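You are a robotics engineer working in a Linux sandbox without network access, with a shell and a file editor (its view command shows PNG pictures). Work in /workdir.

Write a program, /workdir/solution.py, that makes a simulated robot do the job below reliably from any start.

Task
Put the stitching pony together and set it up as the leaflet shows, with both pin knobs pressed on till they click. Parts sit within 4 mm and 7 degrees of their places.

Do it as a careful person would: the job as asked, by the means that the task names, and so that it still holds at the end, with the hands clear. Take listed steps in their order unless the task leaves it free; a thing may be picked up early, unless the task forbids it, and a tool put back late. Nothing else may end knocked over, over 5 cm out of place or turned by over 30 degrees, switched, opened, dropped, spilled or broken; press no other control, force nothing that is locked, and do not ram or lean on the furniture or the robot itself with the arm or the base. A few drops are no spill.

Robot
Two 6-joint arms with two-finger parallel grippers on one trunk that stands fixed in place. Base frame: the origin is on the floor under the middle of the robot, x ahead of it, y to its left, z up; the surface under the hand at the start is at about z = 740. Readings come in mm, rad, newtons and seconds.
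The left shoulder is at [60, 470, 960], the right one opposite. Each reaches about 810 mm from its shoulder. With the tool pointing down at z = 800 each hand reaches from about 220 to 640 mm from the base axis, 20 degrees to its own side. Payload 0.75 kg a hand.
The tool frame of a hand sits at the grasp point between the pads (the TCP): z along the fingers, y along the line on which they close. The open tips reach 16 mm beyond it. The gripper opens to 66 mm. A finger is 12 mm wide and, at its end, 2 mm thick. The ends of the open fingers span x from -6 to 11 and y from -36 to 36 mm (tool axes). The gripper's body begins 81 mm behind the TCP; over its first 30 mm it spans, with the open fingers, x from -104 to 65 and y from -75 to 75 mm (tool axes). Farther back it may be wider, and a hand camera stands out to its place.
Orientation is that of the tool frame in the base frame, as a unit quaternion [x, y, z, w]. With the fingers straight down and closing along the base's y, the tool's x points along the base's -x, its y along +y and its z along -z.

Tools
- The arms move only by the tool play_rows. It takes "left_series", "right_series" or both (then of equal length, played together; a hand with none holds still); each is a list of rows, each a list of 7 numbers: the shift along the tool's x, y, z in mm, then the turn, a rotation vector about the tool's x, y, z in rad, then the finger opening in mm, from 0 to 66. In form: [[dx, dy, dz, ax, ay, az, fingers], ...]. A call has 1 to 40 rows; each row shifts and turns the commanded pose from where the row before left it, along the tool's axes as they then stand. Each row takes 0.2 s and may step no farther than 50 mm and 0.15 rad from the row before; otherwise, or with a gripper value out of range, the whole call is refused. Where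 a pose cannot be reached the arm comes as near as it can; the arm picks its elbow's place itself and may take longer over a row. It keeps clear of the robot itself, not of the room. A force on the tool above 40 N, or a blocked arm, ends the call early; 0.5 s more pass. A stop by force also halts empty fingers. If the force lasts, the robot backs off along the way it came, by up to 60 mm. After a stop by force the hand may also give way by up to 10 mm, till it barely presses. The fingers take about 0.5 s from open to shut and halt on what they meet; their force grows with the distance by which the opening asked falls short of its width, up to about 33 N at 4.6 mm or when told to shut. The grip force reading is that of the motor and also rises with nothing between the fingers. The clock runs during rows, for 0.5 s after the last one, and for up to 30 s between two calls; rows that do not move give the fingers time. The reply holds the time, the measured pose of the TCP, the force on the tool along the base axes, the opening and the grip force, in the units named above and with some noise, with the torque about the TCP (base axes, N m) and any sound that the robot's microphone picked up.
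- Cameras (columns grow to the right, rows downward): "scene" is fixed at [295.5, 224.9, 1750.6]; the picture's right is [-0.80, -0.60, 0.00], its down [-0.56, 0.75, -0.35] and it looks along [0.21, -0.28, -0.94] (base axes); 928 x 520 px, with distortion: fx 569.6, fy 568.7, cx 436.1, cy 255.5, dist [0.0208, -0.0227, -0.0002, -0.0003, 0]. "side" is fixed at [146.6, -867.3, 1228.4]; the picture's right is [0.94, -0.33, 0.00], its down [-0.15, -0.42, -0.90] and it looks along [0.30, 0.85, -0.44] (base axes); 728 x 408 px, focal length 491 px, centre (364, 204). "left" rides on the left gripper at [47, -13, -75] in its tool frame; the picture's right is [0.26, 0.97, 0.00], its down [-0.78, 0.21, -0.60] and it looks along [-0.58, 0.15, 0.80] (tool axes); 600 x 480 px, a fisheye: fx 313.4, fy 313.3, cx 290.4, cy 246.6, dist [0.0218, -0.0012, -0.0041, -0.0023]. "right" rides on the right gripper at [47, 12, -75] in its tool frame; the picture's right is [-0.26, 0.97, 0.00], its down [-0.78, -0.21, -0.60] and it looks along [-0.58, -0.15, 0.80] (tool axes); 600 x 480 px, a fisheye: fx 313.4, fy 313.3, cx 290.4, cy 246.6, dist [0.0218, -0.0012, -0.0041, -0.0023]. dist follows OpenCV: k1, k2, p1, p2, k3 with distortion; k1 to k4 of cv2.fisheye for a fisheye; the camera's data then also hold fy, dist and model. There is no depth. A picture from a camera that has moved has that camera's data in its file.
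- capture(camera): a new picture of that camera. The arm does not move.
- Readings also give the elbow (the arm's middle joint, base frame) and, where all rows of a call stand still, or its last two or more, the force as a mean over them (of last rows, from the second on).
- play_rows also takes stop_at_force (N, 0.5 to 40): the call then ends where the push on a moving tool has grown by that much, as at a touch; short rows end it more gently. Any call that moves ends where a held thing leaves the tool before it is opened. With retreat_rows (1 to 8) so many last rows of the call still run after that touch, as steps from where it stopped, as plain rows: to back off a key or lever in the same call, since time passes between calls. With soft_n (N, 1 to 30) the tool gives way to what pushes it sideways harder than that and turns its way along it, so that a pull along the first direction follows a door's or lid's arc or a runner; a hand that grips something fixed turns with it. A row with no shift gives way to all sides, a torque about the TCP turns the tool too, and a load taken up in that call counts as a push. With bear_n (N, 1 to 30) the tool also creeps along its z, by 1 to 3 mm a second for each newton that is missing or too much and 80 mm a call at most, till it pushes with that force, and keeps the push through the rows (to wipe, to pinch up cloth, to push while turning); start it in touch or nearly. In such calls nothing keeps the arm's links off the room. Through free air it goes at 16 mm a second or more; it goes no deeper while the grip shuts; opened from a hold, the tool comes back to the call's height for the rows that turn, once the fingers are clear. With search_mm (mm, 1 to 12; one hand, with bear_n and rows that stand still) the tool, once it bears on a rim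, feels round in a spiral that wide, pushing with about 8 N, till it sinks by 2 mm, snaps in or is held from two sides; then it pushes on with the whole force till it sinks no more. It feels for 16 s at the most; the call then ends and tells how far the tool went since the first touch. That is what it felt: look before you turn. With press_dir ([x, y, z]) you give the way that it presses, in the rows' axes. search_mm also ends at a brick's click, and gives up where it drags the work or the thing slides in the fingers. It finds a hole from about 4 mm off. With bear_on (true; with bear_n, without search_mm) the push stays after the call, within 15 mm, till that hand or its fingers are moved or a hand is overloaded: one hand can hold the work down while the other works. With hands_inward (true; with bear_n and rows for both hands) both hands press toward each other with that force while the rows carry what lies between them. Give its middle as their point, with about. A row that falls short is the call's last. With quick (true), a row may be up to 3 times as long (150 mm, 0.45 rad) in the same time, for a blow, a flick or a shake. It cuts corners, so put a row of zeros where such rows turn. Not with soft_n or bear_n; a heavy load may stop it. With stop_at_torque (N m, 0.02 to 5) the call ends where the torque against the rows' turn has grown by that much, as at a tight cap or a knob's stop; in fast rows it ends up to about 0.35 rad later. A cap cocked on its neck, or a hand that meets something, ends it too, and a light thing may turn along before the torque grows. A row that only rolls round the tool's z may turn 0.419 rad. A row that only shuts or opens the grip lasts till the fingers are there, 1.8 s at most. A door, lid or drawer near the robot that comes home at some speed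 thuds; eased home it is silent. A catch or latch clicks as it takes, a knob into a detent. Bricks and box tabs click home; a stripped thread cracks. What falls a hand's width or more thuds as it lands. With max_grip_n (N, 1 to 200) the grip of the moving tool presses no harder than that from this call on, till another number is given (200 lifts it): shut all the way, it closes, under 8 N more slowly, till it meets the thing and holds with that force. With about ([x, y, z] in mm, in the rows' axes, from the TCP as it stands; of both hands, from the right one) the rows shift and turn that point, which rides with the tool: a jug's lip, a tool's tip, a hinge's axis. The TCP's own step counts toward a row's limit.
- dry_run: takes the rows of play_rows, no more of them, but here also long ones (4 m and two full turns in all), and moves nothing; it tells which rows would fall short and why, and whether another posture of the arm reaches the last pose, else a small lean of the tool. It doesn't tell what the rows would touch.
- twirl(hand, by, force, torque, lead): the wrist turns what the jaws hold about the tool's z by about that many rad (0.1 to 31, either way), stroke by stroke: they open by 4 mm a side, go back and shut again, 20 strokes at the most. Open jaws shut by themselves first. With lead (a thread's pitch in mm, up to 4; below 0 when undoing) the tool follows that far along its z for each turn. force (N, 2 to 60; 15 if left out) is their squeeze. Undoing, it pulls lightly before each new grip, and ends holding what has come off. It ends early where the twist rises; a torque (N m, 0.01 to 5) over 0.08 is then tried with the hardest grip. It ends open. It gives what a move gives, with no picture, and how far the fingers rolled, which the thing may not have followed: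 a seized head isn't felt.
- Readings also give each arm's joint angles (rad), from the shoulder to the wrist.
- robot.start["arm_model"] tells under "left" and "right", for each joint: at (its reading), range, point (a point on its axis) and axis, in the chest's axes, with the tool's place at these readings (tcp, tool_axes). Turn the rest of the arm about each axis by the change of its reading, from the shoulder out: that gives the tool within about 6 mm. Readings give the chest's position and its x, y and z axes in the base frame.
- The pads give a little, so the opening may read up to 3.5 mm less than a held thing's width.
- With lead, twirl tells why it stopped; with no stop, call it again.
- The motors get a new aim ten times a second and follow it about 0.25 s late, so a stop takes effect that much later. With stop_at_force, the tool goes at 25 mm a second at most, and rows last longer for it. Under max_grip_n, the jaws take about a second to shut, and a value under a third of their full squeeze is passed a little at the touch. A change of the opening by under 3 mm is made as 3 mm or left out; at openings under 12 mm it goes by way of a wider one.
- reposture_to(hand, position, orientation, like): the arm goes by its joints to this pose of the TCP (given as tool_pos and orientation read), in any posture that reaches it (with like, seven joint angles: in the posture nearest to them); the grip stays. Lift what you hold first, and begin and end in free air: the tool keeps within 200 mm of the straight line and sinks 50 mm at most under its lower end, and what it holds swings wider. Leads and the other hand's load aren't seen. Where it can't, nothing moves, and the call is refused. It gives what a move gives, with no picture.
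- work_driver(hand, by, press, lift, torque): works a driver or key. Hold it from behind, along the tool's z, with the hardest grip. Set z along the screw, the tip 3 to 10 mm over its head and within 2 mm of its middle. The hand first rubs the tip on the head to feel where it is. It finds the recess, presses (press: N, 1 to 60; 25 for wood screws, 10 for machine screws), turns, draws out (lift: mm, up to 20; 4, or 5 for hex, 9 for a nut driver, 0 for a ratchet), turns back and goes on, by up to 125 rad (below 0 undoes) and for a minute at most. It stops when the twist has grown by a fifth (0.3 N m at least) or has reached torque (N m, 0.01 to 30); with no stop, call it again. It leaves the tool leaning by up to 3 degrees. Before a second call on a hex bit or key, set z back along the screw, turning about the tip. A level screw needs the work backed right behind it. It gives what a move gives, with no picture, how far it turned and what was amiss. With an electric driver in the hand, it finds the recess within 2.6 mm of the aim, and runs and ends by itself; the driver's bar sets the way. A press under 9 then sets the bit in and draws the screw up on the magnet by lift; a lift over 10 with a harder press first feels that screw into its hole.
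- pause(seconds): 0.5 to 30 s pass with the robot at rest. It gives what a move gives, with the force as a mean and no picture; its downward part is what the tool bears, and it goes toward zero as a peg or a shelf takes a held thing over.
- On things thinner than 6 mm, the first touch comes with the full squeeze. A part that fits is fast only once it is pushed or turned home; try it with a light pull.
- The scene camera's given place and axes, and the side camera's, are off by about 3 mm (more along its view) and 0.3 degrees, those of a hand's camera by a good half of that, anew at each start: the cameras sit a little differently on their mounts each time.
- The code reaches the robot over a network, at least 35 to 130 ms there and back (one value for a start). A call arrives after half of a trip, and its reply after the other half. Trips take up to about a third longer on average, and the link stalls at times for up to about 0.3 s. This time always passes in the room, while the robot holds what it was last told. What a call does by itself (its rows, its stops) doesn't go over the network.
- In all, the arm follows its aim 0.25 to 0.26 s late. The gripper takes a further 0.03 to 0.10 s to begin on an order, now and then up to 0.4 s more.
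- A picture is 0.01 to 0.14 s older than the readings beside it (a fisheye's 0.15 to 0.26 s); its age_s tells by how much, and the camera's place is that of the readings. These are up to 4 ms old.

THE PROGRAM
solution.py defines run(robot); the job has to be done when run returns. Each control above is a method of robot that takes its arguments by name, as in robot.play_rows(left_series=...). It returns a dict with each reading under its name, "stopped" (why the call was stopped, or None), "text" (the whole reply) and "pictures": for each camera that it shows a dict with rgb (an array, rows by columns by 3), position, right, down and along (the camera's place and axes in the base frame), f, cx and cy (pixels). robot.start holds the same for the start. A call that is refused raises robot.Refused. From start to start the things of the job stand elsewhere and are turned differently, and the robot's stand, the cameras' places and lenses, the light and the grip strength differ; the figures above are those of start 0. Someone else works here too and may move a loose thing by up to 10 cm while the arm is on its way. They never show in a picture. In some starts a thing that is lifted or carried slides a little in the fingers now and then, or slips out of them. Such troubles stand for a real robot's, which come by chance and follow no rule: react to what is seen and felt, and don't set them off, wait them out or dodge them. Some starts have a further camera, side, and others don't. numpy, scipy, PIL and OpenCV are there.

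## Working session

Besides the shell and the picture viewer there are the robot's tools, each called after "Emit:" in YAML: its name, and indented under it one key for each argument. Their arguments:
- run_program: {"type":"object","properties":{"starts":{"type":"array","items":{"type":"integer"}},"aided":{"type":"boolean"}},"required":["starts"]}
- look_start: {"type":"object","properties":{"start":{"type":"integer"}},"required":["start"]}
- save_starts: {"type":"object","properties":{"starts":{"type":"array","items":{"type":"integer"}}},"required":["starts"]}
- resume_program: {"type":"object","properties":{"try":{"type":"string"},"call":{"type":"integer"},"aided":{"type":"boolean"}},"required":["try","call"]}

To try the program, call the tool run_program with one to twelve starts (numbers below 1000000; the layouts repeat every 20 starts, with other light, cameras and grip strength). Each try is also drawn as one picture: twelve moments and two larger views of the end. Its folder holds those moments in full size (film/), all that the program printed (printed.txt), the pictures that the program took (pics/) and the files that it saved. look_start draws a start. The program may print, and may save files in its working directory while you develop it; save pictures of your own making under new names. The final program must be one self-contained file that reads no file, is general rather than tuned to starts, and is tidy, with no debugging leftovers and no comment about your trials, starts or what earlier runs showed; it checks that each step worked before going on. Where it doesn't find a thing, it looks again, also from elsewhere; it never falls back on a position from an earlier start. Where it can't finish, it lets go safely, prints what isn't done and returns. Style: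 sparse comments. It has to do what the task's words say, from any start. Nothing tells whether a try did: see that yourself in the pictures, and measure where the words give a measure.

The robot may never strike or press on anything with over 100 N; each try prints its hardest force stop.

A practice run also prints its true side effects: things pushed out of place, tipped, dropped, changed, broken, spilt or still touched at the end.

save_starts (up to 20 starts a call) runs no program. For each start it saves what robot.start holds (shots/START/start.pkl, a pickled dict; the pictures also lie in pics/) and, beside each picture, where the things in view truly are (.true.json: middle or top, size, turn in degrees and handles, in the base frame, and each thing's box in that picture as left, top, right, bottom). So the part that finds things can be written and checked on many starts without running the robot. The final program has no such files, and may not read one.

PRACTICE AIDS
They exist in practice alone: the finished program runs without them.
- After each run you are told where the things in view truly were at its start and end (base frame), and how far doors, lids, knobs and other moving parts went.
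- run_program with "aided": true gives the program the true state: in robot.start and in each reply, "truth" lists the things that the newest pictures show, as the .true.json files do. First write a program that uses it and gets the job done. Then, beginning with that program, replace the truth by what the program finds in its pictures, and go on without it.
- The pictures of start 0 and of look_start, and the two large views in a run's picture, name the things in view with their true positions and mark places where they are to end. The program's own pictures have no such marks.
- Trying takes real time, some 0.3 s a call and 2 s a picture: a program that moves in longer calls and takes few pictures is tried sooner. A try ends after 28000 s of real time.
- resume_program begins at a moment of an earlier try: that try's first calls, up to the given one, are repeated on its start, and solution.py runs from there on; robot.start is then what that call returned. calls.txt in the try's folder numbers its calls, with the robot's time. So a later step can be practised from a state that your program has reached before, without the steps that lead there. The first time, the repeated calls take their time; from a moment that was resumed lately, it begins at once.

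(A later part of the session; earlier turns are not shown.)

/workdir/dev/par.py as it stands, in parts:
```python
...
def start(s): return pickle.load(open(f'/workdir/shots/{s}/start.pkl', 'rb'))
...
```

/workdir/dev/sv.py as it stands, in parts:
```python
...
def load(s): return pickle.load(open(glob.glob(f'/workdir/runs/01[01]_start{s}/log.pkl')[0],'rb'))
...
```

```bash
cd /workdir; python3 -c "
import pickle
for s in (0,7):
  m=pickle.load(open(f'shots/{s}/start.pkl','rb'))['arm_model']
  for h in m: print(h,m[h]['range'] if isinstance(m[h],dict) else m[h])
"
```

```text
left [[-3.05433, 3.05433], [-1.81514, 1.22173], [0.0, 0.0], [0.03491, 3.10669], [-3.05433, 3.05433], [-1.8326, 2.19911], [-3.05433, 3.05433]]
right [[-3.05433, 3.05433], [-1.81514, 1.22173], [0.0, 0.0], [0.03491, 3.10669], [-3.05433, 3.05433], [-1.8326, 2.19911], [-3.05433, 3.05433]]
left [[-3.05433, 3.05433], [-1.81514, 1.22173], [0.0, 0.0], [0.03491, 3.10669], [-3.05433, 3.05433], [-1.8326, 2.19911], [-3.05433, 3.05433]]
right [[-3.05433, 3.05433], [-1.81514, 1.22173], [0.0, 0.0], [0.03491, 3.10669], [-3.05433, 3.05433], [-1.8326, 2.19911], [-3.05433, 3.05433]]
```

```bash
cd /workdir && ls -la src dev && wc -l src/*.py
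```

```text
dev:
total 9900
drwxr-xr-x 3 agent agent    4096 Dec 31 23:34 .
drwxr-xr-x 9 agent agent    4096 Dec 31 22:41 ..
-rw-r--r-- 1 agent agent     258 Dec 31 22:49 P.py
drwxr-xr-x 2 agent agent    4096 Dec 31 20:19 __pycache__
-rw-r--r-- 1 agent agent    2490 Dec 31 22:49 armfit.py
-rw-r--r-- 1 agent agent    5190 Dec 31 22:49 ba.py
-rw-r--r-- 1 agent agent     211 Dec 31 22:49 build.py
-rw-r--r-- 1 agent agent    1867 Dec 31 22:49 col.py
-rw-r--r-- 1 agent agent    2003 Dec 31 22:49 col2.py
-rw-r--r-- 1 agent agent     882 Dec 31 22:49 col3.py
-rw-r--r-- 1 agent agent 5629926 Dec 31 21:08 colours.pkl
-rw-r--r-- 1 agent agent    4862 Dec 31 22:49 fit1.py
-rw-r--r-- 1 agent agent    2944 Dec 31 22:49 fit2.py
-rw-r--r-- 1 agent agent    3832 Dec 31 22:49 fit3.py
-rw-r--r-- 1 agent agent    1878 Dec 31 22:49 fit4.py
-rw-r--r-- 1 agent agent     670 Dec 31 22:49 fit5.py
-rw-r--r-- 1 agent agent    1502 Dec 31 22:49 fit6.py
-rw-r--r-- 1 agent agent    2335 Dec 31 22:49 fitfinger.py
-rw-r--r-- 1 agent agent    1307 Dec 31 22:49 fric.py
-rw-r--r-- 1 agent agent    9738 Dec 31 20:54 init.pkl
-rw-r--r-- 1 agent agent    5055 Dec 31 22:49 kin.py
-rw-r--r-- 1 agent agent    5335 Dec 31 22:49 par.py
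-rw-r--r-- 1 agent agent  358625 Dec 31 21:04 rows.pkl
-rw-r--r-- 1 agent agent  401914 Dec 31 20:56 st2.pkl
-rw-r--r-- 1 agent agent  409796 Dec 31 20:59 st3.pkl
-rw-r--r-- 1 agent agent  413379 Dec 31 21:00 st4.pkl
-rw-r--r-- 1 agent agent  412967 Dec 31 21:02 st5.pkl
-rw-r--r-- 1 agent agent  413160 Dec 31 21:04 st6.pkl
-rw-r--r-- 1 agent agent    3218 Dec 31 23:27 sv.py
-rw-r--r-- 1 agent agent     813 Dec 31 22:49 t1.py
-rw-r--r-- 1 agent agent     791 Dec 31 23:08 t10.py
-rw-r--r-- 1 agent agent     754 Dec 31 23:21 t11.py
-rw-r--r-- 1 agent agent    1064 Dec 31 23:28 t12.py
-rw-r--r-- 1 agent agent    1281 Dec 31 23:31 t13.py
-rw-r--r-- 1 agent agent    1200 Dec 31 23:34 t14.py
-rw-r--r-- 1 agent agent    1744 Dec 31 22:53 t2.py
-rw-r--r-- 1 agent agent     587 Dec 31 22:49 t3.py
-rw-r--r-- 1 agent agent    1239 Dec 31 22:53 t4.py
-rw-r--r-- 1 agent agent     689 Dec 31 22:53 t5.py
-rw-r--r-- 1 agent agent     564 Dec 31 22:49 t6.py
-rw-r--r-- 1 agent agent     534 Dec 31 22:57 t7.py
-rw-r--r-- 1 agent agent    1913 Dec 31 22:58 t8.py
-rw-r--r-- 1 agent agent    1766 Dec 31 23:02 t9.py
-rw-r--r-- 1 agent agent   95879 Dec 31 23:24 w0.pkl
-rw-r--r-- 1 agent agent   77567 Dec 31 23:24 w1.pkl
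-rw-r--r-- 1 agent agent  116227 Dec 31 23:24 w10.pkl
-rw-r--r-- 1 agent agent   63609 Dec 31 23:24 w11.pkl
-rw-r--r-- 1 agent agent   70435 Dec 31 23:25 w12.pkl
-rw-r--r-- 1 agent agent  100750 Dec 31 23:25 w13.pkl
-rw-r--r-- 1 agent agent  105455 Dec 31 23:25 w14.pkl
-rw-r--r-- 1 agent agent   93935 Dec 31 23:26 w15.pkl
-rw-r--r-- 1 agent agent  113015 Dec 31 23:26 w16.pkl
-rw-r--r-- 1 agent agent  142127 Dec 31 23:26 w17.pkl
-rw-r--r-- 1 agent agent   69235 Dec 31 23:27 w18.pkl
-rw-r--r-- 1 agent agent   86783 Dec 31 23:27 w19.pkl
-rw-r--r-- 1 agent agent  108934 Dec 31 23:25 w2.pkl
-rw-r--r-- 1 agent agent   71135 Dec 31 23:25 w3.pkl
-rw-r--r-- 1 agent agent  116927 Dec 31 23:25 w4.pkl
-rw-r--r-- 1 agent agent   67099 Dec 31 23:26 w5.pkl
-rw-r--r-- 1 agent agent  130078 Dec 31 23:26 w6.pkl
-rw-r--r-- 1 agent agent   65486 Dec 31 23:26 w7.pkl
-rw-r--r-- 1 agent agent   64953 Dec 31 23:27 w8.pkl
-rw-r--r-- 1 agent agent  116783 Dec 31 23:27 w9.pkl
-rw-r--r-- 1 agent agent    2320 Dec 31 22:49 zoom.py

src:
total 112
drwxr-xr-x 2 agent agent  4096 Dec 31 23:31 .
drwxr-xr-x 9 agent agent  4096 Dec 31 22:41 ..
-rw-r--r-- 1 agent agent 12813 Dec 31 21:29 a_geom.py
-rw-r--r-- 1 agent agent  8381 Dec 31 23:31 b_parts.py
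-rw-r--r-- 1 agent agent  3978 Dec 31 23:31 c_robot.py
-rw-r--r-- 1 agent agent  7773 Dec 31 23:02 d_view.py
-rw-r--r-- 1 agent agent 10268 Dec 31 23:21 e_fit.py
-rw-r--r-- 1 agent agent 12423 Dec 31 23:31 f_world.py
-rw-r--r-- 1 agent agent 14285 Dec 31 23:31 g_find.py
-rw-r--r-- 1 agent agent  4079 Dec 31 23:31 h_arm.py
-rw-r--r-- 1 agent agent 10513 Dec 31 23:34 i_plan.py
-rw-r--r-- 1 agent agent  1777 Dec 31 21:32 z_main.py
  318 src/a_geom.py
  138 src/b_parts.py
   85 src/c_robot.py
  138 src/d_view.py
  188 src/e_fit.py
  279 src/f_world.py
  260 src/g_find.py
   85 src/h_arm.py
  204 src/i_plan.py
   36 src/z_main.py
 1731 total
```

```bash
cd /workdir && cat src/a_geom.py src/b_parts.py
```

```text
"""Assembles the stitching pony: model-based tracking of all parts, regrasp planning, compliant insertion."""
import itertools

import cv2
import numpy as np
from scipy.spatial import ConvexHull
from scipy.spatial.transform import Rotation

DEG = np.pi / 180
HANDS = ('left', 'right')
TABLE = 740.0
EX, EY, EZ = np.eye(3)


# ---------------------------------------------------------------- poses

def norm(v, axis=-1):
    return np.linalg.norm(v, axis=axis)


def unit(v):
    v = np.asarray(v, float)
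    return v / (np.linalg.norm(v, axis=-1, keepdims=True) + 1e-12)


def skew(v):
    return np.array([[0, -v[2], v[1]], [v[2], 0, -v[0]], [-v[1], v[0], 0]], float)


def rot(v):
    return cv2.Rodrigues(np.asarray(v, float))[0]


def rotvec(R):
    return Rotation.from_matrix(R[:3, :3]).as_rotvec()


def angle(R):
    return np.arccos(np.clip((np.trace(R[:3, :3]) - 1) / 2, -1, 1))


def rx(a):
    return rot(EX * a)


def ry(a):
    c, s = np.cos(a), np.sin(a)
    return np.array([[c, 0, s], [0, 1, 0], [-s, 0, c]])


def rz(a):
    c, s = np.cos(a), np.sin(a)
    return np.array([[c, -s, 0], [s, c, 0], [0, 0, 1]])


def turn_onto(a, b):
    """The smallest rotation that takes direction a to direction b."""
    a, b = unit(a), unit(b)
    c = np.cross(a, b)
    if norm(c) < 1e-9:
        return np.eye(3) if a @ b > 0 else rot(unit(np.cross(a, [.3, .5, .8])) * np.pi)
    return rot(unit(c) * np.arctan2(norm(c), a @ b))


def pose(p=(0, 0, 0), R=None):
    T = np.eye(4)
    T[:3, 3] = p
    if R is not None:
        T[:3, :3] = R
    return T


def inv(T):
    return pose(-T[:3, :3].T @ T[:3, 3], T[:3, :3].T)


def apply(T, P):
    return np.asarray(P, float) @ T[:3, :3].T + T[:3, 3]


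def shifted(T, d):
    return pose(T[:3, 3] + d, T[:3, :3])


def nudge(T, d):
    """T moved by the shift d[:3] and the turn d[3:], both in its own axes."""
    return T @ pose(d[:3], rot(d[3:]))


def between(A, B):
    D = inv(A) @ B
    return np.r_[D[:3, 3], rotvec(D)]


def blend(A, B, t):
    return nudge(A, between(A, B) * t)


def adjoint(T):
    """Takes a small motion of frame T, in its own axes, to the same motion of the parent frame."""
    A = np.zeros((6, 6))
    A[:3, :3] = A[3:, 3:] = T[:3, :3]
    A[:3, 3:] = skew(T[:3, 3]) @ T[:3, :3]
    return A


# ---------------------------------------------------------------- solids

class Piece:
    """A convex solid; without a material it is cut out of the others."""

    def __init__(self, verts, mat=None):
        self.verts, self.mat = np.array(verts, float), mat
        planes = []
        self.hull = ConvexHull(self.verts)
        for e in self.hull.equations:
            if not any(np.abs(e - q).max() < 1e-5 for q in planes):
                planes.append(e)
        self.planes = np.array(planes)
        on = np.abs(self.verts @ self.planes[:, :3].T + self.planes[:, 3]) < 1e-4
        shared = on.astype(int) @ on.T
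        self.edges = [(i, j, *np.flatnonzero(on[i] & on[j])[:2]) for i, j in zip(*np.nonzero(np.triu(shared, 1) >= 2))]


def span(r):
    return (-r / 2, r / 2) if np.isscalar(r) else r


def box(x, y, z, mat=None):
    return Piece(list(itertools.product(span(x), span(y), span(z))), mat)


def stack(levels, mat=None, axis=2):
    """The hull of rectangles (height, extent, extent) set along an axis."""
    verts = [(a, b, h) for h, u, v in levels for a in span(u) for b in span(v)]
    return Piece(np.roll(verts, axis - 2, axis=1), mat)


def lathe(profile, mat=None, at=(0, 0), sides=28):
    t = np.arange(sides) * 2 * np.pi / sides
    k = 2 / (1 + np.cos(np.pi / sides))
    return Piece([(at[0] + k * r * np.cos(a), at[1] + k * r * np.sin(a), z) for z, r in profile for a in t], mat)


def cylinder(r, z0, z1, mat=None, at=(0, 0)):
    return lathe([(z0, r), (z1, r)], mat, at)


class Shape:
    """Convex pieces less cut-outs, with points sampled along the edges that result."""

    def __init__(self, *pieces, step=1.5):
        self.pieces = pieces
        self.planes = np.vstack([p.planes for p in pieces])
        self.first = np.cumsum([0] + [len(p.planes) for p in pieces[:-1]])
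        self.solid = np.array([p.mat is not None for p in pieces])
        self.mats = np.array([-1 if p.mat is None else p.mat for p in pieces])
        self.verts = np.vstack([p.verts for p in pieces if p.mat is not None])
        self.lo, self.hi = self.verts.min(0), self.verts.max(0)
        self.middle = (self.lo + self.hi) / 2
        self.radius = norm(self.verts - self.middle).max()
        self.hull = self.verts[ConvexHull(self.verts).vertices]
        self._sample_edges(step)
        self._sample_faces()

    def _sample_faces(self, count=1500):
        corners = np.vstack([p.verts[p.hull.simplices] for p in self.pieces])
        normals = np.vstack([p.hull.equations[:, :3] * (-1 if p.mat is None else 1) for p in self.pieces])
        area = np.cumsum(norm(np.cross(corners[:, 1] - corners[:, 0], corners[:, 2] - corners[:, 0]))) / 2
        u = np.arange(count)[:, None] * [.8191725, .6710436, .5497005] % 1 + 1e-6
        k, r = np.searchsorted(area, u[:, 0] * area[-1] * .99999), np.sqrt(u[:, 1])
        P = (corners[k] * np.c_[1 - r, r * (1 - u[:, 2]), r * u[:, 2]][:, :, None]).sum(1)
        keep = (self.distance(P + .1 * normals[k]) > 0) & (self.distance(P - .1 * normals[k]) < 0)
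        self.face, self.face_normal, self.area = P[keep], normals[k][keep], area[-1] * keep.mean()
        depth = self._depths(self.face - .1 * self.face_normal)
        self.face_mat = self.mats[np.where(self.solid, depth, np.inf).argmin(1)]
        self.centre = self.face.mean(0)

    def _sample_edges(self, step):
        rows = []
        for k, p in enumerate(self.pieces):
            sign = 1 if self.solid[k] else -1
            for e, (i, j, f, g) in enumerate(p.edges):
                a, b = p.verts[i], p.verts[j]
                n = max(1, int(norm(b - a) / step))
                for m in range(n):
                    t = (m + .5) / n
                    rows.append([*(a + t * (b - a)), *unit(b - a), *(sign * p.planes[f, :3]), *(sign * p.planes[g, :3]),
                                 norm(b - a) / n, k, e, t])
        rows = np.array(rows)
        P, tangent, n1, n2 = np.split(rows[:, :12], 4, axis=1)
        around = (np.arange(24) + .37) * np.pi / 12
        ring = n1[:, None] * np.cos(around)[:, None] + np.cross(tangent, n1)[:, None] * np.sin(around)[:, None]
        inside = self.distance((P[:, None] + .05 * ring).reshape(-1, 3)).reshape(len(P), 24) < 0
        count = inside.sum(1)
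        smooth = (n1 * n2).sum(1) > np.cos(20 * DEG)
        keep = (count > 0) & (count < 24) & (smooth | (count != 12))
        keep[keep] = np.isin(np.arange(keep.sum()), np.unique(P[keep].round(2), axis=0, return_index=True)[1])
        self.points, self.tangent, self.n1, self.n2 = P[keep], tangent[keep], n1[keep], n2[keep]
        self.origin, self.gap = rows[keep, 13:], rows[keep, 12]
        self.smooth = (smooth & (np.abs(count - 12) <= 2))[keep]
        self.outward = -unit((ring * inside[:, :, None]).sum(1))[keep]
        self.crease = np.abs(count[keep] - 12) * 15
        self.sharpness = np.cos(count[keep] * np.pi / 24)
        self.hollow = count[keep] > 13
        self.rank = (np.arange(keep.sum()) * .6180339887) % 1
        skin = self.points[~self.hollow]
        self.skin = np.vstack([self.hull, skin[np.unique((skin / 3.5).round(), axis=0, return_index=True)[1]]])

    def _depths(self, P):
        return np.maximum.reduceat(P @ self.planes[:, :3].T + self.planes[:, 3], self.first, axis=1)

    def distance(self, P):
        """Signed distance of points from the solid; a lower bound near its edges."""
        d = self._depths(P)
        out = d[:, self.solid].min(1)
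        return out if self.solid.all() else np.maximum(out, -d[:, ~self.solid].min(1) + 1e-3)

    def rests(self):
        """The poses, on a floor at height 0, in which it stays."""
        hull, found = ConvexHull(self.hull), []
        for e in hull.equations:
            if not any(T[2, :3] @ e[:3] < -.999 for T in found):
                T = pose((0, 0, -e[3]), turn_onto(e[:3], -EZ))
                foot, centre = apply(T, self.hull), apply(T, self.centre)
                foot = cv2.convexHull(np.float32(foot[foot[:, 2] < .02, :2]))
                if cv2.pointPolygonTest(foot, (float(centre[0]), float(centre[1])), True) > .03 * centre[2]:
                    found.append(shifted(T, -centre * [1, 1, 0]))
        return found

    def cast(self, origin, dirs):
        """Range and material of the first hit along each ray; inf and -1 for a miss."""
        slope = (dirs @ self.planes[:, :3].T).astype(np.float32)
        slope[np.abs(slope) < 1e-7] = 1e-7
        t = -(self.planes[:, :3] @ origin + self.planes[:, 3]).astype(np.float32) / slope
        enter = np.maximum(np.maximum.reduceat(np.where(slope < 0, t, -1e6), self.first, axis=1), 0)
        leave = np.minimum.reduceat(np.where(slope > 0, t, 1e6), self.first, axis=1)
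        hit = enter < leave
        if self.solid.all():
            depth = np.where(hit, enter, np.inf)
            k = depth.argmin(1)
            depth = depth.min(1)
            return depth, np.where(np.isfinite(depth), self.mats[k], -1)
        depth = np.where(hit, np.where(self.solid, enter, leave), np.inf)
        probe = depth[:, :, None] + .03
        within = (enter[:, None] < probe) & (probe < leave[:, None])
        depth[~within[:, :, self.solid].any(2) | within[:, :, ~self.solid].any(2)] = np.inf
        k, rays = depth.argmin(1), np.arange(len(dirs))
        mat = self.mats[(within[rays, k] & self.solid).argmax(1)]
        depth = depth[rays, k]
        return depth, np.where(np.isfinite(depth), mat, -1)


def cast(bodies, origin, dirs):
    """Range, body number and material that rays meet first among (shape, pose) pairs."""
    depth, who, mat = np.full(len(dirs), np.inf), np.full(len(dirs), -1), np.full(len(dirs), -1)
    for k, (shape, T) in enumerate(bodies):
        to = apply(T, shape.middle) - origin
        reach = to @ to - shape.radius ** 2
        rays = np.flatnonzero(dirs @ to > np.sqrt(reach)) if reach > 0 else np.arange(len(dirs))
        if len(rays):
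            d, m = shape.cast(apply(inv(T), origin), dirs[rays] @ T[:3, :3])
            nearer = d < depth[rays]
            rays = rays[nearer]
            depth[rays], who[rays], mat[rays] = d[nearer], k, m[nearer]
    return depth, who, mat


# ---------------------------------------------------------------- lenses

class Lens:
    def __init__(self, picture):
        self.f = np.array([picture['f'], picture.get('fy', picture['f'])], float)
        self.c = np.array([picture['cx'], picture['cy']], float)
        self.k = np.r_[np.array(picture.get('dist', ()), float), np.zeros(5)][:5]
        self.fisheye = picture.get('model') == 'fisheye'
        self.size = np.array(picture['rgb'].shape[1::-1])
        u, v = np.arange(self.size[0]), np.arange(self.size[1])[:, None]
        self.field = (u > 1) & (u < self.size[0] - 2) & (v > 1) & (v < self.size[1] - 2)
        if self.fisheye:
            self.field &= np.hypot(u - self.c[0], v - self.c[1]) < self.f[0]

    def project(self, P):
        k, x, y, z = self.k.tolist(), P[..., 0], P[..., 1], P[..., 2]
        if self.fisheye:
            r = np.sqrt(x * x + y * y) + 1e-6
            a = np.minimum(np.arctan2(r, z), 1.45)
            s = a * a
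            g = a * (1 + s * (k[0] + s * (k[1] + s * (k[2] + s * k[3])))) / r
            x, y = x * g, y * g
        else:
            x, y = x / np.maximum(z, 1.), y / np.maximum(z, 1.)
            s = np.minimum(x * x + y * y, 1.5)
            g = 1 + s * (k[0] + s * (k[1] + s * k[4])) + 2 * (k[2] * y + k[3] * x)
            x, y = x * g + k[3] * s, y * g + k[2] * s
        return np.stack([x * float(self.f[0]) + float(self.c[0]), y * float(self.f[1]) + float(self.c[1])], -1)

    def rays(self, pixels):
        k, m = self.k, (np.asarray(pixels, float).reshape(-1, 2) - self.c) / self.f
        if self.fisheye:
            r = a = np.minimum(norm(m), 1.35) + 1e-9
            for _ in range(4):
                s = a * a
                a = r / (1 + s * (k[0] + s * (k[1] + s * (k[2] + s * k[3]))))
            return np.c_[unit(m) * np.sin(a)[:, None], np.cos(a)]
        P = np.c_[m, np.ones(len(m))]
        for _ in range(4):
            P[:, :2] += m - (self.project(P) - self.c) / self.f
        return unit(P)

    def sees(self, pixels, margin=3):
        ok = ((pixels >= margin) & (pixels < self.size - 1 - margin)).all(-1)
        return ok & (norm((pixels - self.c) / self.f) < 1.0) if self.fisheye else ok


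def camera_pose(picture):
    u, _, vt = np.linalg.svd(np.array([picture['right'], picture['down'], picture['along']], float).T)
    return pose(picture['position'], u @ vt)
# ---------------------------------------------------------------- the kit

WALNUT, BEECH, RED, BLACK, STEEL, CREAM, BLUE, GOLD, ORANGE, YELLOW, GREEN, BENCH = range(12)

# Clouds of (r, b, g) = log of (red/green, blue/green, green) against the bench: mean, spread, slopes r:g, b:g, b:r.
COLOURS = {
    WALNUT: [((.32, -.23, -1.14), (.07, .04, .24), (-.01, .00, -.88)),
             ((.27, -.15, -.53), (.04, .03, .13), (-.10, -.01, -.84))],
    BEECH: [((.27, -.37, -.50), (.05, .05, .25), (-.05, -.02, -1.11)),
            ((.22, -.30, .07), (.03, .04, .10), (-.07, .02, -.68)),
            ((.12, -.26, .09), (.07, .04, .09), (-.02, .00, -.31))],
    RED: [((.79, -.12, -1.48), (.12, .04, .19), (-.07, .03, -.23)),
          ((.77, -.08, -.80), (.09, .03, .12), (-.41, .01, -.27))],
    BLACK: [((.05, -.03, -1.44), (.04, .04, .22), (-.07, .02, -.35)),
            ((.02, .01, -.80), (.03, .03, .23), (-.05, .02, -.37))],
    CREAM: [((.00, -.04, .31), (.05, .04, .10), (.10, -.19, -.83))],
    BLUE: [((-.22, .34, -1.15), (.08, .04, .15), (.03, -.09, -.68))],
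    GOLD: [((.27, -.91, -.63), (.03, .16, .14), (.06, -.09, -4.04))],
    ORANGE: [((.62, -.48, -.84), (.07, .06, .18), (.10, -.07, -1.58)),
             ((.49, -.38, -.24), (.10, .09, .13), (-.41, .19, -.77))],
    YELLOW: [((.19, -.64, -.41), (.03, .06, .21), (-.03, -.14, -1.25)),
             ((.06, -.45, .25), (.08, .07, .10), (.00, -.16, -1.40))],
    GREEN: [((-.19, -.19, -.73), (.06, .06, .28), (.07, .06, .49)),
            ((-.21, -.16, -.19), (.04, .03, .09), (.01, .00, .33))],
    BENCH: [((.01, -.01, -.48), (.06, .04, .23), (.06, -.06, -.88)),
            ((.00, .00, -.04), (.02, .02, .11), (.01, -.02, -.19))],
}


def about(middle, width):
    return middle - width / 2, middle + width / 2


def grid(x, y, z):
    return np.array(list(itertools.product(np.atleast_1d(x), np.atleast_1d(y), np.atleast_1d(z))), float)


class Kind:
    """A sort of thing: its shape, the half turns that leave it the same, and pinches as (axis, width, middles)."""

    def __init__(self, name, shape, halves=(), pinches=(), turned=False, leans=False):
        self.name, self.shape, self.pinches, self.turned, self.leans = name, shape, pinches, turned, leans
        self.fixture = not pinches
        turns = [np.eye(3)] + [rot(axis * np.pi) for axis in halves]
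        self.alike = np.array([self.about_middle(R) for R in turns])
        if turned:
            self.alike = np.array([S @ pose(R=rz(a)) for S in self.alike for a in np.arange(24) * np.pi / 12])
        self.mats = np.unique(shape.face_mat)
        self.rests = []
        for T in [pose(-shape.centre * [1, 1, 0])] + shape.rests():
            if all((S[:3, :3] @ T[2, :3]) @ U[2, :3] < .985 for U in self.rests for S in self.alike):
                self.rests.append(T)

    def about_middle(self, R):
        return pose(self.shape.middle - R @ self.shape.middle, R)

    def apart(self, A, B):
        """Distance and angle between two poses, allowing for the symmetries."""
        D = inv(A) @ B @ self.alike
        cosine = D[:, 2, 2] if self.turned else (np.trace(D[:, :3, :3], axis1=1, axis2=2) - 1) / 2
        return norm(apply(A, self.shape.middle) - apply(B, self.shape.middle)), np.arccos(np.clip(cosine.max(), -1, 1))


def jaw_section(*corners):
    return Piece([(x, y, z) for x, z in corners for y in span(43.8)], BEECH)


def bar_handle():
    outline = [(31.5, 16.8)] + [(75.5 + 12 * np.sin(a), 4.8 + 12 * np.cos(a)) for a in np.linspace(0, np.pi / 2, 6)]
    return Piece([(x, side * y, z) for x, y in outline for side in (1, -1) for z in (.1, 13.9)], BEECH)


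def reel(name, thread):
    shape = Shape(cylinder(19, 0, 3, CREAM), cylinder(17.8, 3, 46, thread), cylinder(19, 46, 49, CREAM),
                  cylinder(5.5, 0, 49))
    return Kind(name, shape, [EX], [(EY, 35.6, grid(0, 0, (24.5, 33)))], turned=True)


BASE = Kind('base', Shape(
    box(320, 110, (1.5, 23.8), WALNUT), box(91.4, 71.7, (23.8, 41.6), WALNUT), box(15.5, 31.5, (28.5, 41.6)),
    *[box(about(x, 17.5), 45.5, (13.5, 41.6)) for x in (-24, 24)],
    *[cylinder(7.6, 7.5, 23.8, at=(-128, y)) for y in (-28, 28)],
    cylinder(9.7, 7.5, 23.8, at=(126, 27)), box(about(126, 35.7), about(-26, 23.7), (16.6, 23.8))))
SPACER = Kind('spacer', Shape(
    box(31, 43.8, (12, 81.8), WALNUT), box(13.6, 29.7, (.2, 12), WALNUT), box(31, 22, about(48, 16.1))),
    [EZ], [(EY, 43.8, grid((-7, 0, 7), 0, (30, 48, 68))), (EX, 31, grid(0, (-10, 0, 10), (26, 69)))], leans=True)
JAW = Kind('jaw', Shape(
    jaw_section((-8, .6), (8, .6), (8, 112), (-8, 112)), jaw_section((8, 112), (-8, 112), (9, 142), (19.7, 142)),
    jaw_section((9, 142), (19.7, 142), (9, 167.3), (19.7, 167.3)), box(16, 21.9, about(64, 16))),
    [], [(EY, 43.8, np.vstack([grid(0, 0, (20, 45, 65, 85, 105)), [(7, 0, 127), (14.3, 0, 150)]])),
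         (EX, 16, grid(0, (-12, 0, 12), (20, 42, 86, 102))), (EX, 10.7, grid(14.3, (-12, 0, 12), 155))], leans=True)
COVER = Kind('cover', Shape(box(18, 50.5, (0, 22.6), RED), box(12.6, 45.6, (0, 19.3))),
             [EZ], [(EY, 50.5, grid(0, 0, (12, 17))), (EX, 18, grid(0, (-14, 0, 14), (12, 18)))])
BAR = Kind('draw bar', Shape(
    bar_handle(), stack([(-87.5, 13.7, about(7, 8.4)), (-80.9, 19.8, (0, 14)), (31.5, 19.8, (0, 14))], BEECH, axis=0),
    box((-63.8, -44.3), 9, (0, 14))),
    [EX], [(EY, 33.6, grid((42, 56, 70), 0, 7)), (EY, 19.8, grid((-25, 0, 20), 0, 7)),
           (EZ, 13.8, grid((45, 72), (-8, 0, 8), 7))])
WASHER = Kind('washer', Shape(box(11.8, 39.6, (0, 33.6), BLACK), box(11.8, 22.4, about(16.8, 16.3))),
              [EX, EY, EZ], [(EY, 39.6, grid((-2, 0), 0, (16.8, 24))), (EX, 11.8, grid(0, (-10, 0, 10), 29)),
                             (EZ, 33.6, grid(0, (0, 10), 16.8))])
WEDGE = Kind('wedge', Shape(box(16.8, 19.6, (30.2, 55.6), WALNUT), stack([(0, 9, 8), (30.2, 17.2, 8)], WALNUT)),
             [EZ], [(EY, 19.6, grid(0, 0, (41, 47))), (EX, 16.8, grid(0, 0, (41, 47)))])
PIN = Kind('reel pin', Shape(cylinder(7, 0, 16, STEEL), lathe([(16, 4.95), (75.8, 4.95), (77.3, 3.45)], STEEL)),
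           [], [(EY, 9.9, grid(0, 0, (36, 50, 64)))], turned=True)
BLUE_REEL, GOLD_REEL = reel('blue reel', BLUE), reel('gold reel', GOLD)
KNOB = Kind('knob', Shape(lathe([(0, 10.45), (12.7, 10.45), (16.4, 8.3), (18, 2)], BLACK), cylinder(5.2, 0, 11)),
            [], [(EY, 20.9, grid(0, 0, (8, 11)))], turned=True)
NEEDLE_CASE = Kind('needle case', Shape(lathe([(0, 8.9), (59.8, 8.9), (62, 7.5)], ORANGE)),
                   [], [(EY, 17.8, grid(0, 0, (34, 48)))], turned=True)
WAX = Kind('beeswax', Shape(box(33.5, 21.5, (0, 23.4), YELLOW)),
           [EX, EY, EZ], [(EY, 21.5, grid(0, 0, (12, 17))), (EX, 33.5, grid(0, 0, (12, 17))),
                          (EZ, 23.4, grid(0, (0, 5), 11.7))])
RACK = Kind('rack', Shape(box(230, 71.7, (0, 24), GREEN),
                          *[box(about(x, w), 18.3, (7, 24)) for x, w in ((78, 46.3), (0, 46.3), (-78, 32.3))]))
TRAY = Kind('pin tray', Shape(box(190, 52, (0, 24), GREEN), box(about(72, 15.3), 9.7, (7, 24)),
                              *[cylinder(r, 7, 24, at=(x, 0)) for x, r in ((-72, 8), (-26, 8), (22, 10))]))
TRAY_PINS = (pose((-72, 0, 7)), pose((-26, 0, 7)))
LEAFLET = Kind('leaflet', Shape(stack([(3, (0, 4), 420), (263, (147, 151), 420)], CREAM), step=4))


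class Seat:
    """Where a part goes, in the base's frame; it comes in over the travel against out, and is guided by its host."""

    def __init__(self, kind, T, travel, host=None, out=EZ):
        self.kind, self.T, self.travel, self.host, self.out, self.thing = kind, T, travel, host, out, None


def leaflet_steps():
    jaws = [Seat(JAW, pose((-24, 0, 13.2)), 28), Seat(JAW, pose((24, 0, 13.2), rz(np.pi)), 28)]
    bar = Seat(BAR, pose((.8, 0, 70)), 119, out=EX)
    pins = [Seat(PIN, pose((-128, y, 7.5)), 16.5) for y in (28, -28)]
    return [[Seat(SPACER, pose((0, 0, 29.6)), 12)], jaws,
            [Seat(COVER, jaw.T @ pose((14.4, 0, 148)), 19.5, jaw) for jaw in jaws], [bar],
            [Seat(WASHER, pose((-38.2, 0, 60.2)), 55, bar, -EX)], [Seat(WEDGE, pose((-53.3, 0, 53.6)), 30, bar)], pins,
            [Seat(kind, pin.T @ pose(EZ * 16.3), 61, pin) for kind, pin in zip((BLUE_REEL, GOLD_REEL), pins)],
            [Seat(KNOB, pin.T @ pose(EZ * 66.3), 11, pin) for pin in pins],
            [Seat(NEEDLE_CASE, pose((126, 27, 7.5)), 16.5), Seat(WAX, pose((126, -26, 16.6)), 7.5)]]
```

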